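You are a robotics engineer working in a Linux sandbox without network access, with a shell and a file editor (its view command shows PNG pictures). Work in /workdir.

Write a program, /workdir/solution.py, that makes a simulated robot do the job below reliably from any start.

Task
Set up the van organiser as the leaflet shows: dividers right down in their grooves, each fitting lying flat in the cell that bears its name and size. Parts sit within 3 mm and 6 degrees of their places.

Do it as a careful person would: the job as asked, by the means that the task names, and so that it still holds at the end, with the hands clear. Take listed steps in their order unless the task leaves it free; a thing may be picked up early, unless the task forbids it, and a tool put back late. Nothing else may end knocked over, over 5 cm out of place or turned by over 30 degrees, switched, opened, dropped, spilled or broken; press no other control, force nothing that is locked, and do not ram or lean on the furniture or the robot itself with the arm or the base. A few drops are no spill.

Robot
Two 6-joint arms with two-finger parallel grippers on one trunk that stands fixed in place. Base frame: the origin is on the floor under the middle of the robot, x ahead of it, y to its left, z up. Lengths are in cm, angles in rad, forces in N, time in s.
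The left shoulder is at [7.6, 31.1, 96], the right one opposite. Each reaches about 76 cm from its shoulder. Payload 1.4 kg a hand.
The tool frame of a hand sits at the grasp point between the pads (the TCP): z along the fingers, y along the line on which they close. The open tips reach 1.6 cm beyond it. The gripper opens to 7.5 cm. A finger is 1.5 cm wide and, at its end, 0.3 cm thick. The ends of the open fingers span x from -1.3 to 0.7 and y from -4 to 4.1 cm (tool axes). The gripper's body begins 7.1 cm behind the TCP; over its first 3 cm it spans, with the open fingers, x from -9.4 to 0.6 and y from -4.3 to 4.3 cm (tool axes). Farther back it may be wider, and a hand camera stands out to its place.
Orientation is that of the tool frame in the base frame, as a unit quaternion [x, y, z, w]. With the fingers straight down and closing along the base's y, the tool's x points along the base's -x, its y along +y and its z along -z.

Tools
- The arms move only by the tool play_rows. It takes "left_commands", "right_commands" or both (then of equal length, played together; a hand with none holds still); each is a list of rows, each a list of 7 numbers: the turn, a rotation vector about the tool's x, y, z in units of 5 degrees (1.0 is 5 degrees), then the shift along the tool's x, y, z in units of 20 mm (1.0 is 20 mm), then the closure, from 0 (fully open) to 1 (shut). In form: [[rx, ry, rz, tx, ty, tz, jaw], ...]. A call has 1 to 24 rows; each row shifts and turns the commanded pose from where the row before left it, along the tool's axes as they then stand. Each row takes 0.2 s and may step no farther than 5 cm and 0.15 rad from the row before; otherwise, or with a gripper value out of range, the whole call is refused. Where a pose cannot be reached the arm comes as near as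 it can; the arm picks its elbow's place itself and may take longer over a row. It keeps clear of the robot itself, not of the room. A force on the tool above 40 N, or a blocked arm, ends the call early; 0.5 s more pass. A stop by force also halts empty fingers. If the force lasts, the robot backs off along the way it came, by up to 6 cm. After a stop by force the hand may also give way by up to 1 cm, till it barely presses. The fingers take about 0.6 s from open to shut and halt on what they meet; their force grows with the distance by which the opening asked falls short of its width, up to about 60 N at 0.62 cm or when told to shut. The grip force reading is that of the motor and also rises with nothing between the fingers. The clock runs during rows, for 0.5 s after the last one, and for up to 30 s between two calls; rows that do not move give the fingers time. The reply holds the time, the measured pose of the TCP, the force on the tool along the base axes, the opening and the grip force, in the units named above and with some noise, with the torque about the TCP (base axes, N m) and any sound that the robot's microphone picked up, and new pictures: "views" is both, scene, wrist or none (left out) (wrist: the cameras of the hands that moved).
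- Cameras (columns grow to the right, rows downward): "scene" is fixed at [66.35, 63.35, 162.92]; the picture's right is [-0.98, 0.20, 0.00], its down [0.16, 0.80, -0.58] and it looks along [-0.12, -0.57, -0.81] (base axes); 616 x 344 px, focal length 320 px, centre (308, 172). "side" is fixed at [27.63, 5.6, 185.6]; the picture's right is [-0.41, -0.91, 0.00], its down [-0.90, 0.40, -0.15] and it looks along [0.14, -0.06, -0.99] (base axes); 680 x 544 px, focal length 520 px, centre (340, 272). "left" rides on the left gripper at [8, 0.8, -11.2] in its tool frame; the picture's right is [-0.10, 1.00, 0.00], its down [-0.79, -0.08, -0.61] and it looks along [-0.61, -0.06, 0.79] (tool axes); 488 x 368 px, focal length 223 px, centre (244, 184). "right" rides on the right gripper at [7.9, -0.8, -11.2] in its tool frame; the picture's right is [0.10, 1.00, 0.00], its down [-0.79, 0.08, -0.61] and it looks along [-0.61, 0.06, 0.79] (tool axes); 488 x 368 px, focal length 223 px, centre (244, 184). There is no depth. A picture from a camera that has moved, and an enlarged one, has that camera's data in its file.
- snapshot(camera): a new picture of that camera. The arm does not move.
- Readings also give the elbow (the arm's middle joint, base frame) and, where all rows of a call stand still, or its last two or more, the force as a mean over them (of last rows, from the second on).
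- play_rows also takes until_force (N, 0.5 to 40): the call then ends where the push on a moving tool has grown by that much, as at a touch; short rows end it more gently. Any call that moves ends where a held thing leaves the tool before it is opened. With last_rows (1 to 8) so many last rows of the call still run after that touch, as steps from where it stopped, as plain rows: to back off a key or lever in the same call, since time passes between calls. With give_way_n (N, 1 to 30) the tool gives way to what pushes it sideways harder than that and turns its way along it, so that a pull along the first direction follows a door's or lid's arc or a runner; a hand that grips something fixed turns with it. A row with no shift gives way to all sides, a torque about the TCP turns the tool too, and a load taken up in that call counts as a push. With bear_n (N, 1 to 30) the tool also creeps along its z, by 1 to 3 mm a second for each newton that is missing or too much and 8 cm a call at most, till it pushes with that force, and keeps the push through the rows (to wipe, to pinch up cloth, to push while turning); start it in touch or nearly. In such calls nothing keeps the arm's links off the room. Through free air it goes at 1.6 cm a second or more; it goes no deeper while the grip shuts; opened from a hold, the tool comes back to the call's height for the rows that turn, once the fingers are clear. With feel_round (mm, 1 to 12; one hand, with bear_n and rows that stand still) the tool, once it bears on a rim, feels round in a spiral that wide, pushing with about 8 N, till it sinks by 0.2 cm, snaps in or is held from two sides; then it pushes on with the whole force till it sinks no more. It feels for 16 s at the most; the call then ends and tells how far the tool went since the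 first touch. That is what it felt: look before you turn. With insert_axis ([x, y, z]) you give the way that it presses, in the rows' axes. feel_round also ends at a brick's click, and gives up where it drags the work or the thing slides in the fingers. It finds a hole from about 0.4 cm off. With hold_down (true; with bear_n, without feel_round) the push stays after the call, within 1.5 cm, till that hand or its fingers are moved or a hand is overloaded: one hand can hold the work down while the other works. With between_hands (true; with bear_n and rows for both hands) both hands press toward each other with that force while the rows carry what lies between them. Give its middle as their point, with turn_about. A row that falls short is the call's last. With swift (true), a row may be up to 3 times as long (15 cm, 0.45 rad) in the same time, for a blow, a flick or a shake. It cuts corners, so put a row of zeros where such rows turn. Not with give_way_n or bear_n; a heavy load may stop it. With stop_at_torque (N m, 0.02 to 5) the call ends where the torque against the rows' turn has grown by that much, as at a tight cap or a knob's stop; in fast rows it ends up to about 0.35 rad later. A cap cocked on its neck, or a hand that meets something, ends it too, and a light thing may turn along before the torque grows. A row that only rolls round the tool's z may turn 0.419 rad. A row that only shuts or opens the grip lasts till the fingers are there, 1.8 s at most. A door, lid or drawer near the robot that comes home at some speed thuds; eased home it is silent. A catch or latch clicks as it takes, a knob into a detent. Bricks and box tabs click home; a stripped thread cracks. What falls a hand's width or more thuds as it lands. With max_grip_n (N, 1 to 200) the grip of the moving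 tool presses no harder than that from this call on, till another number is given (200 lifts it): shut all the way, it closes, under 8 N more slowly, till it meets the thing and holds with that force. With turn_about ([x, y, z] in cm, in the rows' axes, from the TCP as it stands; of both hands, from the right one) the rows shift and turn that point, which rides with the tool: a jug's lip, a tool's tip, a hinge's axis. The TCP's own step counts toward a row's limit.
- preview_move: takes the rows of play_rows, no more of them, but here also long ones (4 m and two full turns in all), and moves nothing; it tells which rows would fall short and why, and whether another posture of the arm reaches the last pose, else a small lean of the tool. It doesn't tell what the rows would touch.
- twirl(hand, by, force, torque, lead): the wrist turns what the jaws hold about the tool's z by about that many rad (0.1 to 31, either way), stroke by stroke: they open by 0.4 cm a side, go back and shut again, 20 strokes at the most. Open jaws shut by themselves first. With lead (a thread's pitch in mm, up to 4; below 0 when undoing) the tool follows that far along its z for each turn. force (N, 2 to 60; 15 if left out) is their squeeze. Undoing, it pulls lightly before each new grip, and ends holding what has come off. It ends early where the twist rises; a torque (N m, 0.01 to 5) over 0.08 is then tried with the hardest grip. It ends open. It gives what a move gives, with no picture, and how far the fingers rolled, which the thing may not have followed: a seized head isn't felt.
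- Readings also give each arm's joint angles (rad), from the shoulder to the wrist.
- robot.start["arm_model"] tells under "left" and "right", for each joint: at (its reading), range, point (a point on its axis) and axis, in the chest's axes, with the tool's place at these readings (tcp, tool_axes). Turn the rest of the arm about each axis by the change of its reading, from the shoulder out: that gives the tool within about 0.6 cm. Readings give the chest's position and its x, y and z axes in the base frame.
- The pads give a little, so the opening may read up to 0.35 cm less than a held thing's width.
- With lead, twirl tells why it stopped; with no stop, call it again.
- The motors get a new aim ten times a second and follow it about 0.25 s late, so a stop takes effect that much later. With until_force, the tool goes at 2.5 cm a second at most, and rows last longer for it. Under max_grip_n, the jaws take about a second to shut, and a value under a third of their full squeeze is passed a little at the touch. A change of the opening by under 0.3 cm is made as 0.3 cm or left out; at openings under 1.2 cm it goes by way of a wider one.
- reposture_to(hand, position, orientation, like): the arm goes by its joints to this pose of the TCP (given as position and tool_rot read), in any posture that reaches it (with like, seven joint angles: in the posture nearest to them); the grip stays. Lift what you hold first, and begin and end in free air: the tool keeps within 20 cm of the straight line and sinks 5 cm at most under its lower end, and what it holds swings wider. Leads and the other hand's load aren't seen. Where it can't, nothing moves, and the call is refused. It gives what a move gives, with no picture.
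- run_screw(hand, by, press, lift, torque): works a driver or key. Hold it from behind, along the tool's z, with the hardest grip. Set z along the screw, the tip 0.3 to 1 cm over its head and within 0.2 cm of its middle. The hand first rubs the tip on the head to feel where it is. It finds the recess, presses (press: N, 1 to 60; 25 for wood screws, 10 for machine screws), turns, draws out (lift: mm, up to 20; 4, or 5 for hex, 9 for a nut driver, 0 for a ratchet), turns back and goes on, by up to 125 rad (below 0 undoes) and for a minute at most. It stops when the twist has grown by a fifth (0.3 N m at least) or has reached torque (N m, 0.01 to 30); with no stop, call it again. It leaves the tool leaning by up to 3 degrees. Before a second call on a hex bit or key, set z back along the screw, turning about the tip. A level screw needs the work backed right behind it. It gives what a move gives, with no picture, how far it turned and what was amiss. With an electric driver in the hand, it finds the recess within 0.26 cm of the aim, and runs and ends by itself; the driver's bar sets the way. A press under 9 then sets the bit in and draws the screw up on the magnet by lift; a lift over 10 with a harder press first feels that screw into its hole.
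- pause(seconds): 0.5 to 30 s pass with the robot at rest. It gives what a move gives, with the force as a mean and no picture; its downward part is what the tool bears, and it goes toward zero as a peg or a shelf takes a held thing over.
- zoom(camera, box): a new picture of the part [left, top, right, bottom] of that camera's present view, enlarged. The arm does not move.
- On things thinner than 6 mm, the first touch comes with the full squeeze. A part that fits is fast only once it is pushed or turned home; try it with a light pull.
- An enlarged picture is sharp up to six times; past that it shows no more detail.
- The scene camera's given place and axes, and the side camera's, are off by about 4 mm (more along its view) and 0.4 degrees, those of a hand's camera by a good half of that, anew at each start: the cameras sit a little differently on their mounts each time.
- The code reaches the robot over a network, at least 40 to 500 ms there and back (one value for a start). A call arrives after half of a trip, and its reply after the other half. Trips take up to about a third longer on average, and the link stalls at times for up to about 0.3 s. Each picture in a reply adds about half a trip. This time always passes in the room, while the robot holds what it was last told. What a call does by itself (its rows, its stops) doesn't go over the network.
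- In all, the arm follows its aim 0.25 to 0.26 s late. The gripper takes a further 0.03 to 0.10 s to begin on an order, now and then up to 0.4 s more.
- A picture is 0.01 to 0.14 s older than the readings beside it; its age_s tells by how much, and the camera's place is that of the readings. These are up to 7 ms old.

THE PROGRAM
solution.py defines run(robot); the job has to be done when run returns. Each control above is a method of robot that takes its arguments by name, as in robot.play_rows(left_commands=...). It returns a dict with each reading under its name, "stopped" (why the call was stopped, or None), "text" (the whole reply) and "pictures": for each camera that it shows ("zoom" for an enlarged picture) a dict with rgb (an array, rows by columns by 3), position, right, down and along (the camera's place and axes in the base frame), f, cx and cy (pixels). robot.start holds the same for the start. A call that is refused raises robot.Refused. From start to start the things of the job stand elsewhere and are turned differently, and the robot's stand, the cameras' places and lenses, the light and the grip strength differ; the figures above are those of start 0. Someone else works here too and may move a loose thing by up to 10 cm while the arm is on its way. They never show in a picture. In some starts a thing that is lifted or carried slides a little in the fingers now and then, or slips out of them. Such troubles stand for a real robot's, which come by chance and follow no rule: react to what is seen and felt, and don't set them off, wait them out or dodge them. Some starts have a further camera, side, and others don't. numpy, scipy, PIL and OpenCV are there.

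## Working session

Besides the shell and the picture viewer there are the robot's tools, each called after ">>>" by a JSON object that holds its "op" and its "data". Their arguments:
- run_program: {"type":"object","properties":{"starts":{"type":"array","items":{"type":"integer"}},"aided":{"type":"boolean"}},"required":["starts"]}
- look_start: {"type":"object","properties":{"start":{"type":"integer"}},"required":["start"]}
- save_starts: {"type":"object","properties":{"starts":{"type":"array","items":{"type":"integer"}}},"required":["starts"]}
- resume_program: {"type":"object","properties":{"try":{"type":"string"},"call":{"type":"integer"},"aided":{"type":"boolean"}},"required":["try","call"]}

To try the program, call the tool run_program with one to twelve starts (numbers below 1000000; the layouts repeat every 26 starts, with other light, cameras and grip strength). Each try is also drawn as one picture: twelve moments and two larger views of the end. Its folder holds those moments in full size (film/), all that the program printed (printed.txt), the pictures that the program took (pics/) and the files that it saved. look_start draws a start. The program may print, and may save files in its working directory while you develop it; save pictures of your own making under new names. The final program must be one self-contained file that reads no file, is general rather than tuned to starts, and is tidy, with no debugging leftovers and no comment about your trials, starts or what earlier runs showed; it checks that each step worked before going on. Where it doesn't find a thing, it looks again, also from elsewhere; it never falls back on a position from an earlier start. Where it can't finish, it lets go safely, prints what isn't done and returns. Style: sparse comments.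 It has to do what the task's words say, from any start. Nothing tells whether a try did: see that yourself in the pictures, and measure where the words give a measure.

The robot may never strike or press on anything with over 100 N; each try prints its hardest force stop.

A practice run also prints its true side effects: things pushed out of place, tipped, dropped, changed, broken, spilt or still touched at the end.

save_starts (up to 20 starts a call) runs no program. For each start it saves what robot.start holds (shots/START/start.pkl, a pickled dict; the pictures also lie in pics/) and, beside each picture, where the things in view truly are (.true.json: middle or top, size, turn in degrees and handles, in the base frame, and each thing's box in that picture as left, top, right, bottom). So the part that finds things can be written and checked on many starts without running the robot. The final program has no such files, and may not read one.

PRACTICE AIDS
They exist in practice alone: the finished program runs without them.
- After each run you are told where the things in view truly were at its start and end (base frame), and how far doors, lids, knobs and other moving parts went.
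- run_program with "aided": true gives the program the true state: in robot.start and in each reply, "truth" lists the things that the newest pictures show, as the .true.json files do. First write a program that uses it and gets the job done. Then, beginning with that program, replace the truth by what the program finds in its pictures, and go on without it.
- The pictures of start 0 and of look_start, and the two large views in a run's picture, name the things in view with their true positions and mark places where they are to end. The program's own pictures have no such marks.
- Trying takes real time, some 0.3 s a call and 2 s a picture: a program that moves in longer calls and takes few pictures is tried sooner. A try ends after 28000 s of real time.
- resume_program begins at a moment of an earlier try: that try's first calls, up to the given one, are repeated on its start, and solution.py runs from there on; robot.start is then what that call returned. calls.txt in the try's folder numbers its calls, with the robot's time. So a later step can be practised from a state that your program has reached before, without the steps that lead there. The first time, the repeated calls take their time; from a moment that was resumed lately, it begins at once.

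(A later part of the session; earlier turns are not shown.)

View /workdir/view/a.png

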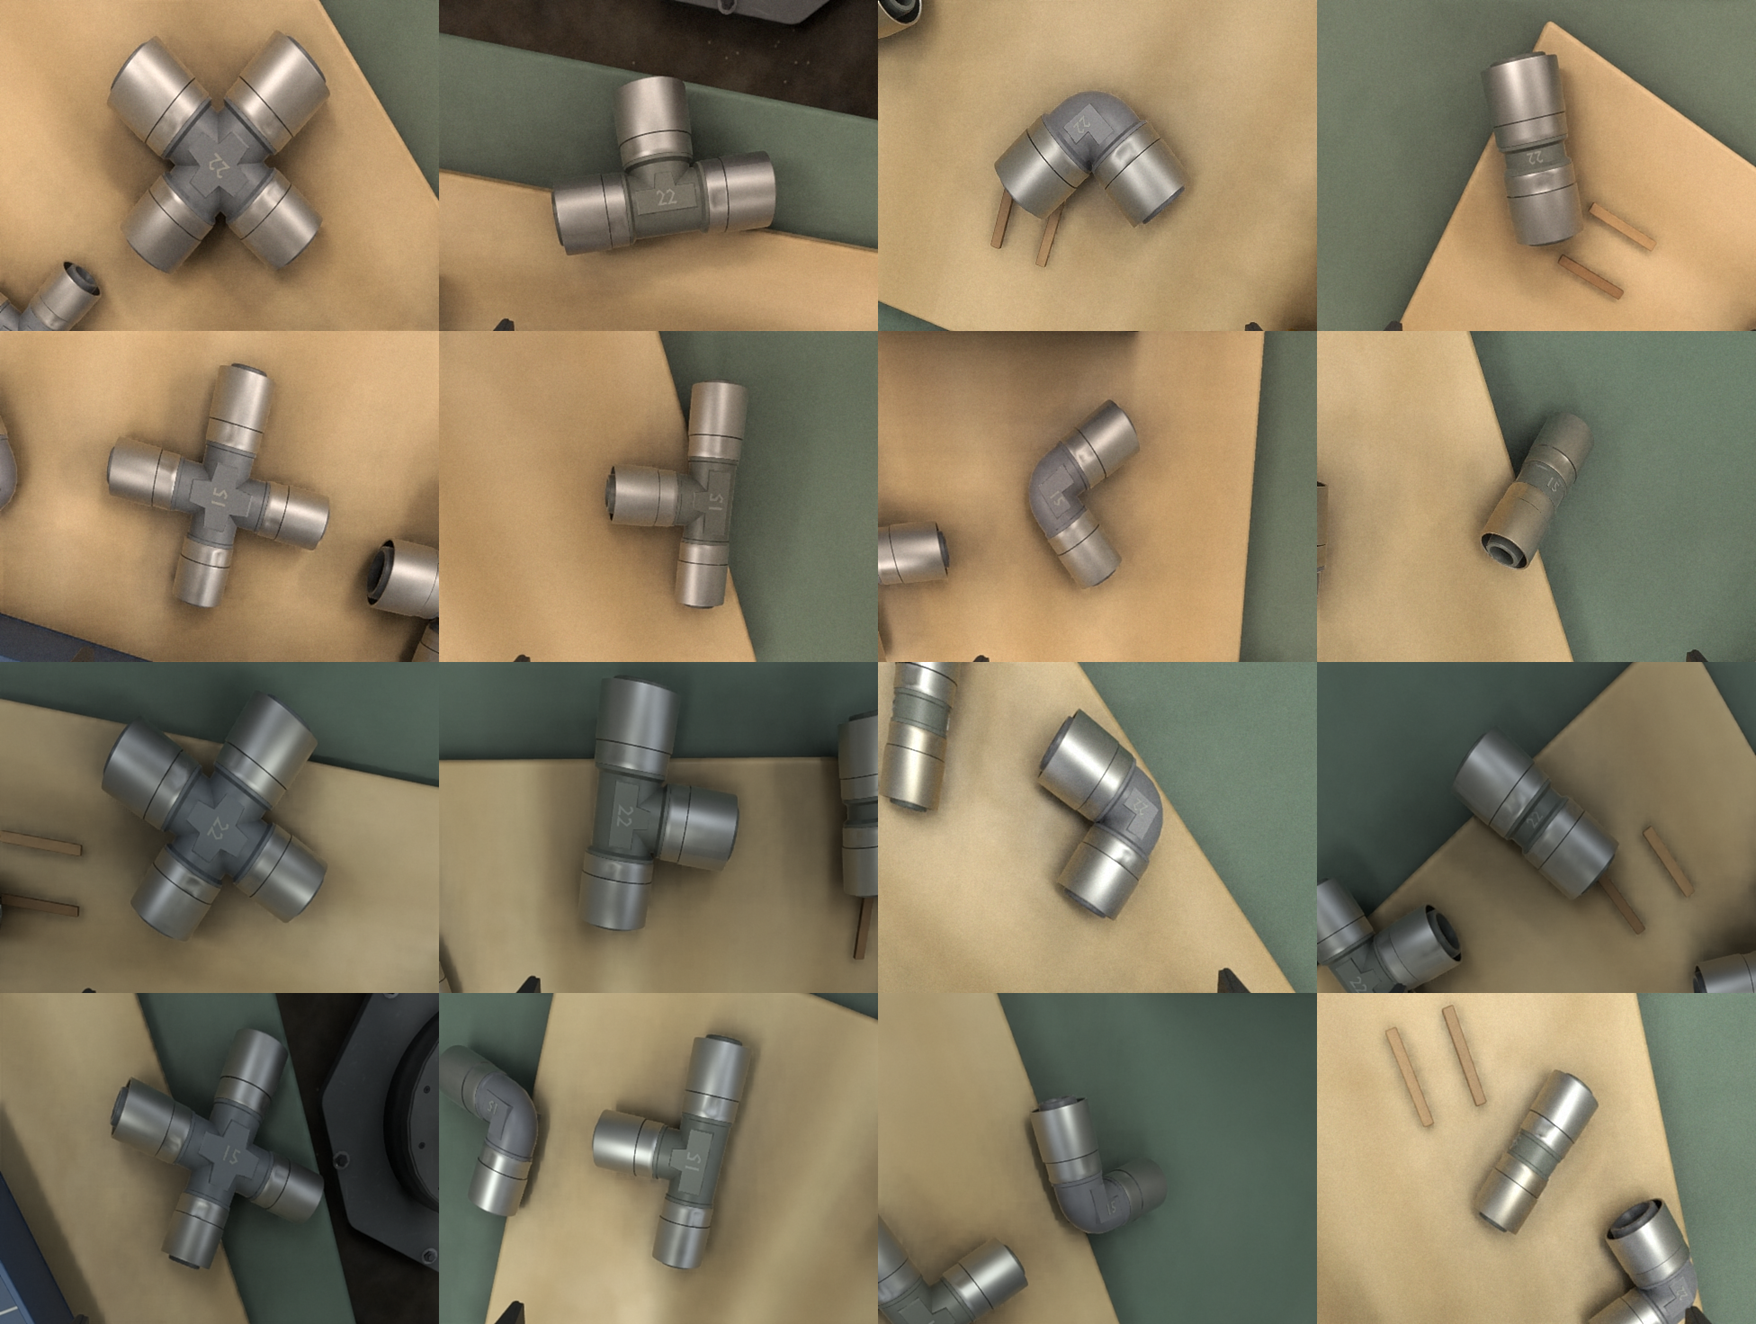

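```bash
cd /workdir; ls; ls src dev; wc -l src/*.py; cat src/a_base.py src/b_things.py
```

```text
dev
pics
runs
shots
solution.py
src
start0
view
dev:
__pycache__
aik.py
ba.py
cal.pkl
cal1.py
cal2.pkl
cal2.py
cal3.py
common.py
data.py
h1.py
kin.py
log.txt
mont.py
prof.py
rig.py
t1.py
t2.py
t3.py
t4.py
trayfit0.py
vis0.py

src:
__pycache__
a_base.py
b_things.py
c_arm.py
d_view.py
dbgtool.py
e_find.py
f_plan.py
g_job.py
  138 src/a_base.py
  238 src/b_things.py
  189 src/c_arm.py
  243 src/d_view.py
   17 src/dbgtool.py
  210 src/e_find.py
  136 src/f_plan.py
   98 src/g_job.py
 1269 total
"""Sets up the van organiser: six dividers, then the large and the small fittings.

All places are in the tray's frame: origin under its middle, x to the far row, y to the left, cm.
"""
import functools
import itertools

import cv2
import numpy as np
from scipy.ndimage import gaussian_filter1d
from scipy.optimize import linear_sum_assignment
from scipy.spatial.transform import Rotation

rad = np.radians
norm = np.linalg.norm
EX, EY, EZ = np.eye(3)
DOWN = np.diag([-1.0, 1.0, -1.0])


class Trouble(Exception):
    """A step did not work."""


# ---------------------------------------------------------------- geometry

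def rot(v):
    v = np.array(v, float)
    return Rotation.from_rotvec(v.reshape(-1, 3)).as_matrix().reshape(v.shape[:-1] + (3, 3))


def rotvec(R):
    return Rotation.from_matrix(np.array(R).reshape(-1, 3, 3)).as_rotvec().reshape(R.shape[:-2] + (3,))


def frame(R=np.eye(3), p=(0, 0, 0)):
    R, p = np.asarray(R, float), np.asarray(p, float)
    T = np.zeros(np.broadcast_shapes(R.shape[:-2], p.shape[:-1]) + (4, 4))
    T[..., :3, :3], T[..., :3, 3], T[..., 3, 3] = R, p, 1
    return T


def flat(x, y, z, yaw=0.0):
    return frame(rot(EZ * yaw), (x, y, z))


def inv(T):
    R = np.swapaxes(T[..., :3, :3], -1, -2)
    return frame(R, -(R @ T[..., :3, 3:])[..., 0])


def twist(v):
    return frame(rot(v[..., 3:]), v[..., :3])


def untwist(T):
    return np.concatenate([T[..., :3, 3], rotvec(T[..., :3, :3])], -1)


def moved(T, shift):
    return frame(T[..., :3, :3], T[..., :3, 3] + shift)


def apply(T, points):
    return points @ np.swapaxes(T[..., :3, :3], -1, -2) + T[..., None, :3, 3]


def unit(v):
    return v / np.maximum(norm(v, axis=-1, keepdims=True), 1e-9)


def dot(a, b):
    return (a * b).sum(-1)


def between(A, B, t):
    """Poses on the straight way from A to B."""
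    t = np.asarray(t, float)[..., None]
    turn = rotvec(A[:3, :3].T @ B[:3, :3])
    return frame(A[:3, :3] @ rot(t * turn), A[:3, 3] + t * (B[:3, 3] - A[:3, 3]))


def gap(A, B):
    """Distance and angle between poses."""
    d = untwist(inv(A) @ B)
    return norm(d[..., :3], axis=-1), norm(d[..., 3:], axis=-1)


def box_distance(points, box):
    d = np.maximum(box[0] - points, points - box[1])
    return norm(np.maximum(d, 0), axis=-1) + np.minimum(d.max(-1), 0)


# ---------------------------------------------------------------- the arm's links

UPPER, FORE, BEND, WRIST = 26.4, np.hypot(6, 24.5), np.arctan2(6, 24.5), 7.4
LIMITS = np.array([[-2.58, 3.01], [-1.53, 2.05], [0.42, 3.05], [-1.535, 1.535], [0.04, 3.1], [-2.059, 2.059]])


def radial(angle):
    c, s = np.cos(angle), np.sin(angle)
    return np.stack([c, s, 0 * c], -1), np.stack([-s, c, 0 * c], -1)


def forward(q, side):
    """Tool pose in the base frame; side is 1 for the left arm and -1 for the right."""
    out, across = radial(-side * q[..., 0])
    _, q2, q3, q4, q5, q6 = np.moveaxis(q, -1, 0)[..., None]

    def link(angle):
        return out * np.sin(angle) + EZ * np.cos(angle)

    pitch = q2 + q3 + q4
    wrist = [6, 30 * side, 96] + 2 * out + UPPER * link(q2) + FORE * link(q2 + q3 - BEND) + WRIST * link(pitch)
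    z = link(pitch) * np.sin(q5) - side * np.cos(q5) * across
    x = link(pitch + np.pi / 2)
    x = x * np.cos(q6) - side * np.cross(z, x) * np.sin(q6)
    return frame(np.stack([x, np.cross(z, x), z], -1), wrist + 16.63 * z + 4.4 * x)


def inverse(T, side):
    x, z = T[..., :3, 0], T[..., :3, 2]
    wrist = T[..., :3, 3] - 16.63 * z - 4.4 * x - [6, 30 * side, 96]
    yaw = np.arctan2(wrist[..., 1], wrist[..., 0])
    out, across = radial(yaw)
    pitch = np.arctan2(dot(z, out), z[..., 2]) % (2 * np.pi)
    r = dot(wrist, out) - 2 - WRIST * np.sin(pitch)
    h = wrist[..., 2] - WRIST * np.cos(pitch)
    elbow = np.arccos(np.clip((r * r + h * h - UPPER ** 2 - FORE ** 2) / (2 * UPPER * FORE), -1, 1))
    q2 = np.arctan2(r, h) - np.arctan2(FORE * np.sin(elbow), UPPER + FORE * np.cos(elbow))
    x0 = out * np.cos(pitch)[..., None] - EZ * np.sin(pitch)[..., None]
    q5 = np.arccos(np.clip(-side * dot(z, across), -1, 1))
    q6 = -side * np.arctan2(dot(np.cross(x0, x), z), dot(x0, x))
    return np.stack([-side * yaw, q2, elbow + BEND, pitch - q2 - elbow - BEND, q5, q6], -1)


def joint_room(q):
    return np.minimum(q - LIMITS[:, 0], LIMITS[:, 1] - q).min(-1)

from a_base import *  #DEV

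# ---------------------------------------------------------------- the things and the hand

HALF_X, HALF_Y, RIM, FLOOR, ROW = 10.24, 18.28, 3.98, 0.4, 5.05
WALLS = np.array([[[-10.25, -18.3, 0], [-9.95, 18.3, 4]], [[9.95, -18.3, 0], [10.25, 18.3, 4]],
                  [[-0.15, -18.3, 0], [0.15, 18.3, 4]],
                  [[-10.25, 18, 0], [10.25, 18.3, 4]], [[-10.25, -18.3, 0], [10.25, -18, 4]]])
BOARD = np.array([[-17, -42.5, -9], [15, 42.5, 0]])
TABLE = np.array([[-21.3, -56, -9], [60, 90, -1.2]])
BENCH = np.array([[-21.3, -56], [45, 50]])
RACK = np.array([[-12, 22.2, -1], [-5, 40.8, 1.3]])
TRAY_HEIGHT = 73.2

# Cells of the far row as y and half width of the printed outline; the near row is its mirror image.
CELLS = {'cross': (12, 5.26), 'tee': (1.5, 3.775), 'elbow': (-7.5, 3.775), 'coupling': (-15, 2.312)}
FAR_GROOVES, NEAR_GROOVES = (6, -3, -12), (12, 3, -6)

# A finger in the tool's frame, level by level: z, least x, most x, thickness.
FINGER = np.array([[1.6, -0.6, 0.65, 0.3], [0.75, -1.3, 0.7, 0.4], [-0.3, -2.1, 0.75, 0.55], [-1.5, -3.3, 0.8, 0.85],
                   [-2.9, -4.6, 0.85, 1.4], [-4.2, -6.3, 0.9, 2.05], [-5.3, -9.6, 0.95, 2.5], [-6.8, -9.6, 1.0, 2.5]])
PLAY = 0.8  # the least by which the fingers open wider than a part


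def finger_corners(width, side):
    return np.array([[[x, side * (width / 2 + y), z] for x in (x0, x1) for y in (0, thick)]
                     for z, x0, x1, thick in FINGER])


def shut_hand():
    """Balls that fill the hand, as x, y, z, radius and the side of the finger that they belong to."""
    balls = [(8.1, 0, -11.5, 1.4, 0), (5.5, 0, -12, 1.0, 0), (3.7, 0, -12, 1.0, 0), (1.5, 0, -12, 1.4, 0)]
    balls += [(-4.4, 0, z, r, 0) for z, r in ((-10.5, 3.4), (-13.5, 3.6), (-17, 4.2), (-21, 4.5))]
    balls += [(x, y, -7.7, 1.3, 0) for x in np.linspace(-8.5, -0.3, 5) for y in np.linspace(-3.5, 3.5, 4)]
    for z in (1.45, 0.95, 0.4, -0.2, -0.8, -1.5, -2.2, -2.9, -3.7, -4.6, -5.6):
        x0, x1, thick = (np.interp(-z, -FINGER[:, 0], FINGER[:, k]) for k in (1, 2, 3))
        for x in np.linspace(x0 + thick / 2, x1 - thick / 2, int((x1 - x0) / (0.3 + 0.6 * thick)) + 1):
            balls += [(x, side * thick / 2, z, thick / 2, side) for side in (1, -1)]
    return np.array(balls)


SHUT_HAND = shut_hand()


def hand_balls(width, side=0):
    balls = SHUT_HAND[:, :4] + np.multiply.outer(np.minimum(width, 7.5) / 2, np.outer(SHUT_HAND[:, 4], (0, 1, 0, 0)))
    balls[..., 0, 1] = 0.8 * side
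    return balls


class Solid:
    """A box, or a cylinder along its x."""

    def __init__(self, pose, half, cylinder=False):
        self.pose, self.half, self.cylinder = pose, np.array(half, float), cylinder
        self.bounds = pose[:3, 3] + np.outer((-1, 1), np.abs(pose[:3, :3]) @ self.half)

    @staticmethod
    def upright(box):
        box = np.array(box, float)
        return Solid(frame(p=box.mean(0)), (box[1] - box[0]) / 2)

    def distance(self, points):
        d = np.abs((points - self.pose[:3, 3]) @ self.pose[:3, :3])
        d = np.c_[d[:, 0], np.hypot(d[:, 1], d[:, 2])] - self.half[:2] if self.cylinder else d - self.half
        return norm(np.maximum(d, 0), axis=1) + np.minimum(d.max(1), 0)

    def outline(self):
        """Points whose hull is the solid."""
        if self.cylinder:
            a = np.arange(16) * np.pi / 8
            points = np.c_[np.repeat([-1, 1], 16), np.tile(np.cos(a), 2), np.tile(np.sin(a), 2)]
        else:
            points = np.array(list(itertools.product((-1, 1), repeat=3)))
        return apply(self.pose, points * self.half)


def clearance(solids, poses, balls, enough=2.0):
    """The least distance between the solids and the balls, for each pose of the balls."""
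    points = apply(poses, balls[..., :3])
    shape = points.shape[:2]
    points, radius = points.reshape(-1, 3), np.broadcast_to(balls[..., 3], shape).ravel()
    least = np.full(len(points), enough)
    low, high = (points - (radius + enough)[:, None]).T.copy(), (points + (radius + enough)[:, None]).T.copy()
    span = low.min(1, initial=np.inf), high.max(1, initial=-np.inf)
    for solid in solids:
        (x0, y0, _), (x1, y1, top) = solid.bounds
        if (solid.bounds[1] > span[0]).all() and (solid.bounds[0] < span[1]).all():
            near = np.nonzero((low[2] < top) & (low[0] < x1) & (high[0] > x0) & (low[1] < y1) & (high[1] > y0))[0]
            least[near] = np.minimum(least[near], solid.distance(points[near]) - radius[near])
    return least.reshape(shape).min(1)


def ray_meets(solids, points, way, steps):
    probes = (points[:, None] + steps[:, None] * way[:, None]).reshape(-1, 3)
    return np.min([s.distance(probes) for s in solids], 0).reshape(len(points), len(steps)).min(1) < -0.02


class Grasps:
    """Poses of the tool on a part, the way out of each, the width held and a cost."""

    def __init__(self, pose, away, width, cost):
        self.pose, self.away, self.width, self.cost = pose, away, width, cost

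    def __getitem__(self, i):
        return Grasps(self.pose[i], self.away[i], self.width[i], self.cost[i])


def tool_turn(yaw, pitch, roll=0.0):
    return rot(np.multiply.outer(roll, EX)) @ rot(np.multiply.outer(yaw, EZ)) @ rot(np.multiply.outer(pitch, -EY)) @ DOWN


def grid(*axes):
    return np.array(list(itertools.product(*axes)), float).T


class Fitting:
    """A press fitting. Its origin is where its arms meet; they lie in its xy plane."""

    ARMS = {'cross': (0, 90, 180, 270), 'tee': (0, 90, 270), 'elbow': (0, 270), 'coupling': (0, 180)}
    REACH = {22: dict(cross=4.1, tee=3.92, elbow=3.82, coupling=2.95),
             15: dict(cross=3.97, tee=3.75, elbow=3.75, coupling=2.8)}

    def __init__(self, kind, size):
        self.kind, self.size, self.name = kind, size, f'{kind} {size}'
        self.radius, self.waist = (1.31, 1.13) if size == 22 else (0.975, 0.85)
        self.reach = self.REACH[size][kind]
        self.sleeve = self.reach - (2.5 if size == 22 else 2.35), self.reach - 0.11
        self.ring = self.reach - (1.84 if size == 22 else 1.68)
        self.arms = rot(np.outer(rad(self.ARMS[kind]), EZ))
        tips = self.arms[:, :, 0] * self.reach
        self.middle = (np.maximum(tips.max(0), self.radius) + np.minimum(tips.min(0), -self.radius)) / 2
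        self.balls = np.array([[*(s * arm[:, 0]), self.radius + 0.1] for arm in self.arms
                               for s in np.linspace(0.3, self.reach - 0.6, 4)])
        self.turns = frame(self.arms if kind == 'cross' else self.arms[:1])
        if kind == 'coupling':
            self.turns = frame(np.array([arm @ rot(EX * a) for arm in self.arms for a in rad((0, -14, 14, -28, 28))]))
        row = 1 if size == 22 else -1
        self.target = moved(flat(row * ROW, row * CELLS[kind][0], FLOOR + self.radius), -self.middle)
        self.pose = None
        self.grasps = self.sample_grasps()

    def solids(self, pose):
        solids = []
        for arm in self.arms:
            start = 0.3 if self.kind == 'elbow' else 0
            for a, b, r in ((self.sleeve[0] - 0.12, self.sleeve[1], self.radius), (start, self.reach, self.waist)):
                solids.append(Solid(pose @ frame(arm, arm[:, 0] * (a + b) / 2), ((b - a) / 2, r, r), True))
        if self.kind == 'elbow':
            solids.append(Solid(pose @ flat(0.25, -0.25, 0, rad(45)), (0.6, self.waist, self.waist), True))
        return solids

    def edges(self, pose, eye):
        """Visible edge points, with direction, outward side and kind: 0 outline, 1 step, 2 dark line."""
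        rows = []
        (inner, outer), r = self.sleeve, self.radius
        for arm in pose[:3, :3] @ self.arms:
            axis, origin = arm[:, 0], pose[:3, 3]
            across = (eye - origin) - dot(eye - origin, axis) * axis
            front, side = unit(across), unit(np.cross(axis, across))
            limb = np.arccos(min(0.9, r / norm(across)))
            for s, a in itertools.product(np.linspace(inner + 0.25, outer - 0.15, 8), (limb, -limb)):
                n = front * np.cos(a) + side * np.sin(a)
                rows.append(np.r_[origin + s * axis + r * n, axis, n, 0])
            open_end = dot(eye - origin - outer * axis, axis) > 0
            for a in np.linspace(-np.pi, np.pi, 30, endpoint=False):
                n, along = front * np.cos(a) + side * np.sin(a), side * np.cos(a) - front * np.sin(a)
                facing = abs(a) < limb
                if facing or open_end:
                    rows.append(np.r_[origin + outer * axis + r * n, along, axis + 0.3 * n * (not facing), facing and open_end])
                if abs(a) < limb - 0.3:
                    rows.append(np.r_[origin + self.ring * axis + r * n, along, axis, 2])
        rows = np.array(rows)
        solids, way = self.solids(pose), unit(eye - rows[:, :3])
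        hidden = ray_meets(solids, rows[:, :3], way, np.arange(0.3, 8, 0.4))
        backed = ray_meets(solids, rows[:, :3] + 0.2 * rows[:, 6:9], -way, np.arange(-0.4, 8, 0.4))
        rows[(rows[:, 9] == 0) & backed, 9] = 1
        rows = rows[~hidden]
        return rows[:, :3], rows[:, 3:6], rows[:, 6:9], rows[:, 9]

    @staticmethod
    def colour(view):
        return view.grey

    def sample_grasps(self, count=9000):
        """Across a sleeve or, for some, along an arm from its end to the end or the back opposite."""
        rng = np.random.default_rng(0)
        pitch, roll = rad(rng.uniform(-35, 78, count)), rad(rng.normal(0, 14, count)).clip(-0.62, 0.62)
        back, depth = rng.uniform(0.55, 1.9, count), rng.uniform(0.2, 0.8, count)
        k = rng.integers(len(self.arms), size=count)
        arms = self.arms[k]
        point = arms[:, :, 0] * (self.reach - back)[:, None]
        width = np.full(count, 2 * self.radius)
        cost = 5 * roll ** 2 + 3 * (back - 1.3) ** 2
        if self.kind != 'cross':
            end = rng.random(count) < 0.25
            along = self.arms[k * (self.kind == 'elbow')][end, :, 0]
            behind = self.reach if self.kind == 'coupling' else self.waist
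            point[end], width[end] = along * (self.reach - behind) / 2, self.reach + behind
            if self.kind == 'elbow':
                point[end] += 0.5 * self.arms[1 - k[end], :, 0]
            arms[end] = self.arms[k * (self.kind == 'elbow')][end] @ rot(EZ * np.pi / 2)
            roll[end] *= 0.35
            cost[end] = 2.5 + 1.5 * (self.kind == 'elbow') + 50 * roll[end] ** 2
        R = arms @ tool_turn(np.pi * rng.integers(2, size=count), pitch, roll)
        away = (arms @ rot(np.outer(roll, EX)))[:, :, 2]
        tips = point - away * (depth - 0.5 * np.abs(np.sin(pitch)))[:, None]
        pose = frame(R, tips - 1.5 * R[:, :, 2])
        lever = norm(point - self.arms[:, :, 0].mean(0) * self.reach * 0.55, axis=1)
        room = clearance(self.solids(np.eye(4)), pose, hand_balls(width + PLAY))
        cost += (pitch - 0.1) ** 2 + 0.15 * lever + 6 * (depth - 0.65) ** 2 + 2 * np.exp(-np.maximum(room, 0) / 0.12)
        return Grasps(pose, away, width, cost)[room > 0.08]


class Divider:
    """A plate along its x, upright when its z is."""

    HALF = np.array([4.85, 0.1, 1.8])
    name, kind = 'divider', 'divider'
    middle = np.zeros(3)
    turns = frame(rot([[0, 0, 0], [0, 0, np.pi]]))
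    balls = np.array([[x, 0, z, 0.5] for x in np.linspace(-4.5, 4.5, 9) for z in (-1.4, 0, 1.4)])

    def __init__(self, pose):
        self.pose, self.target = pose, None
        flip, pitch, x = grid((0, np.pi), rad(np.arange(-10, 51, 4)), np.arange(-3, 3.1, 1))
        R = tool_turn(flip, pitch)
        tip = np.c_[x, 0 * x, 0 * x + self.HALF[2] - 1.25]
        cost = (pitch - 0.15) ** 2 + 0.06 * x ** 2
        self.grasps = Grasps(frame(R, tip - 1.6 * R[:, :, 2]), np.tile(EZ, (len(x), 1)), 0 * x + 0.2, cost)

    def solids(self, pose):
        return [Solid(pose, self.HALF)]


def groove(row, y):
    return flat(row * ROW, y, FLOOR + Divider.HALF[2])
```

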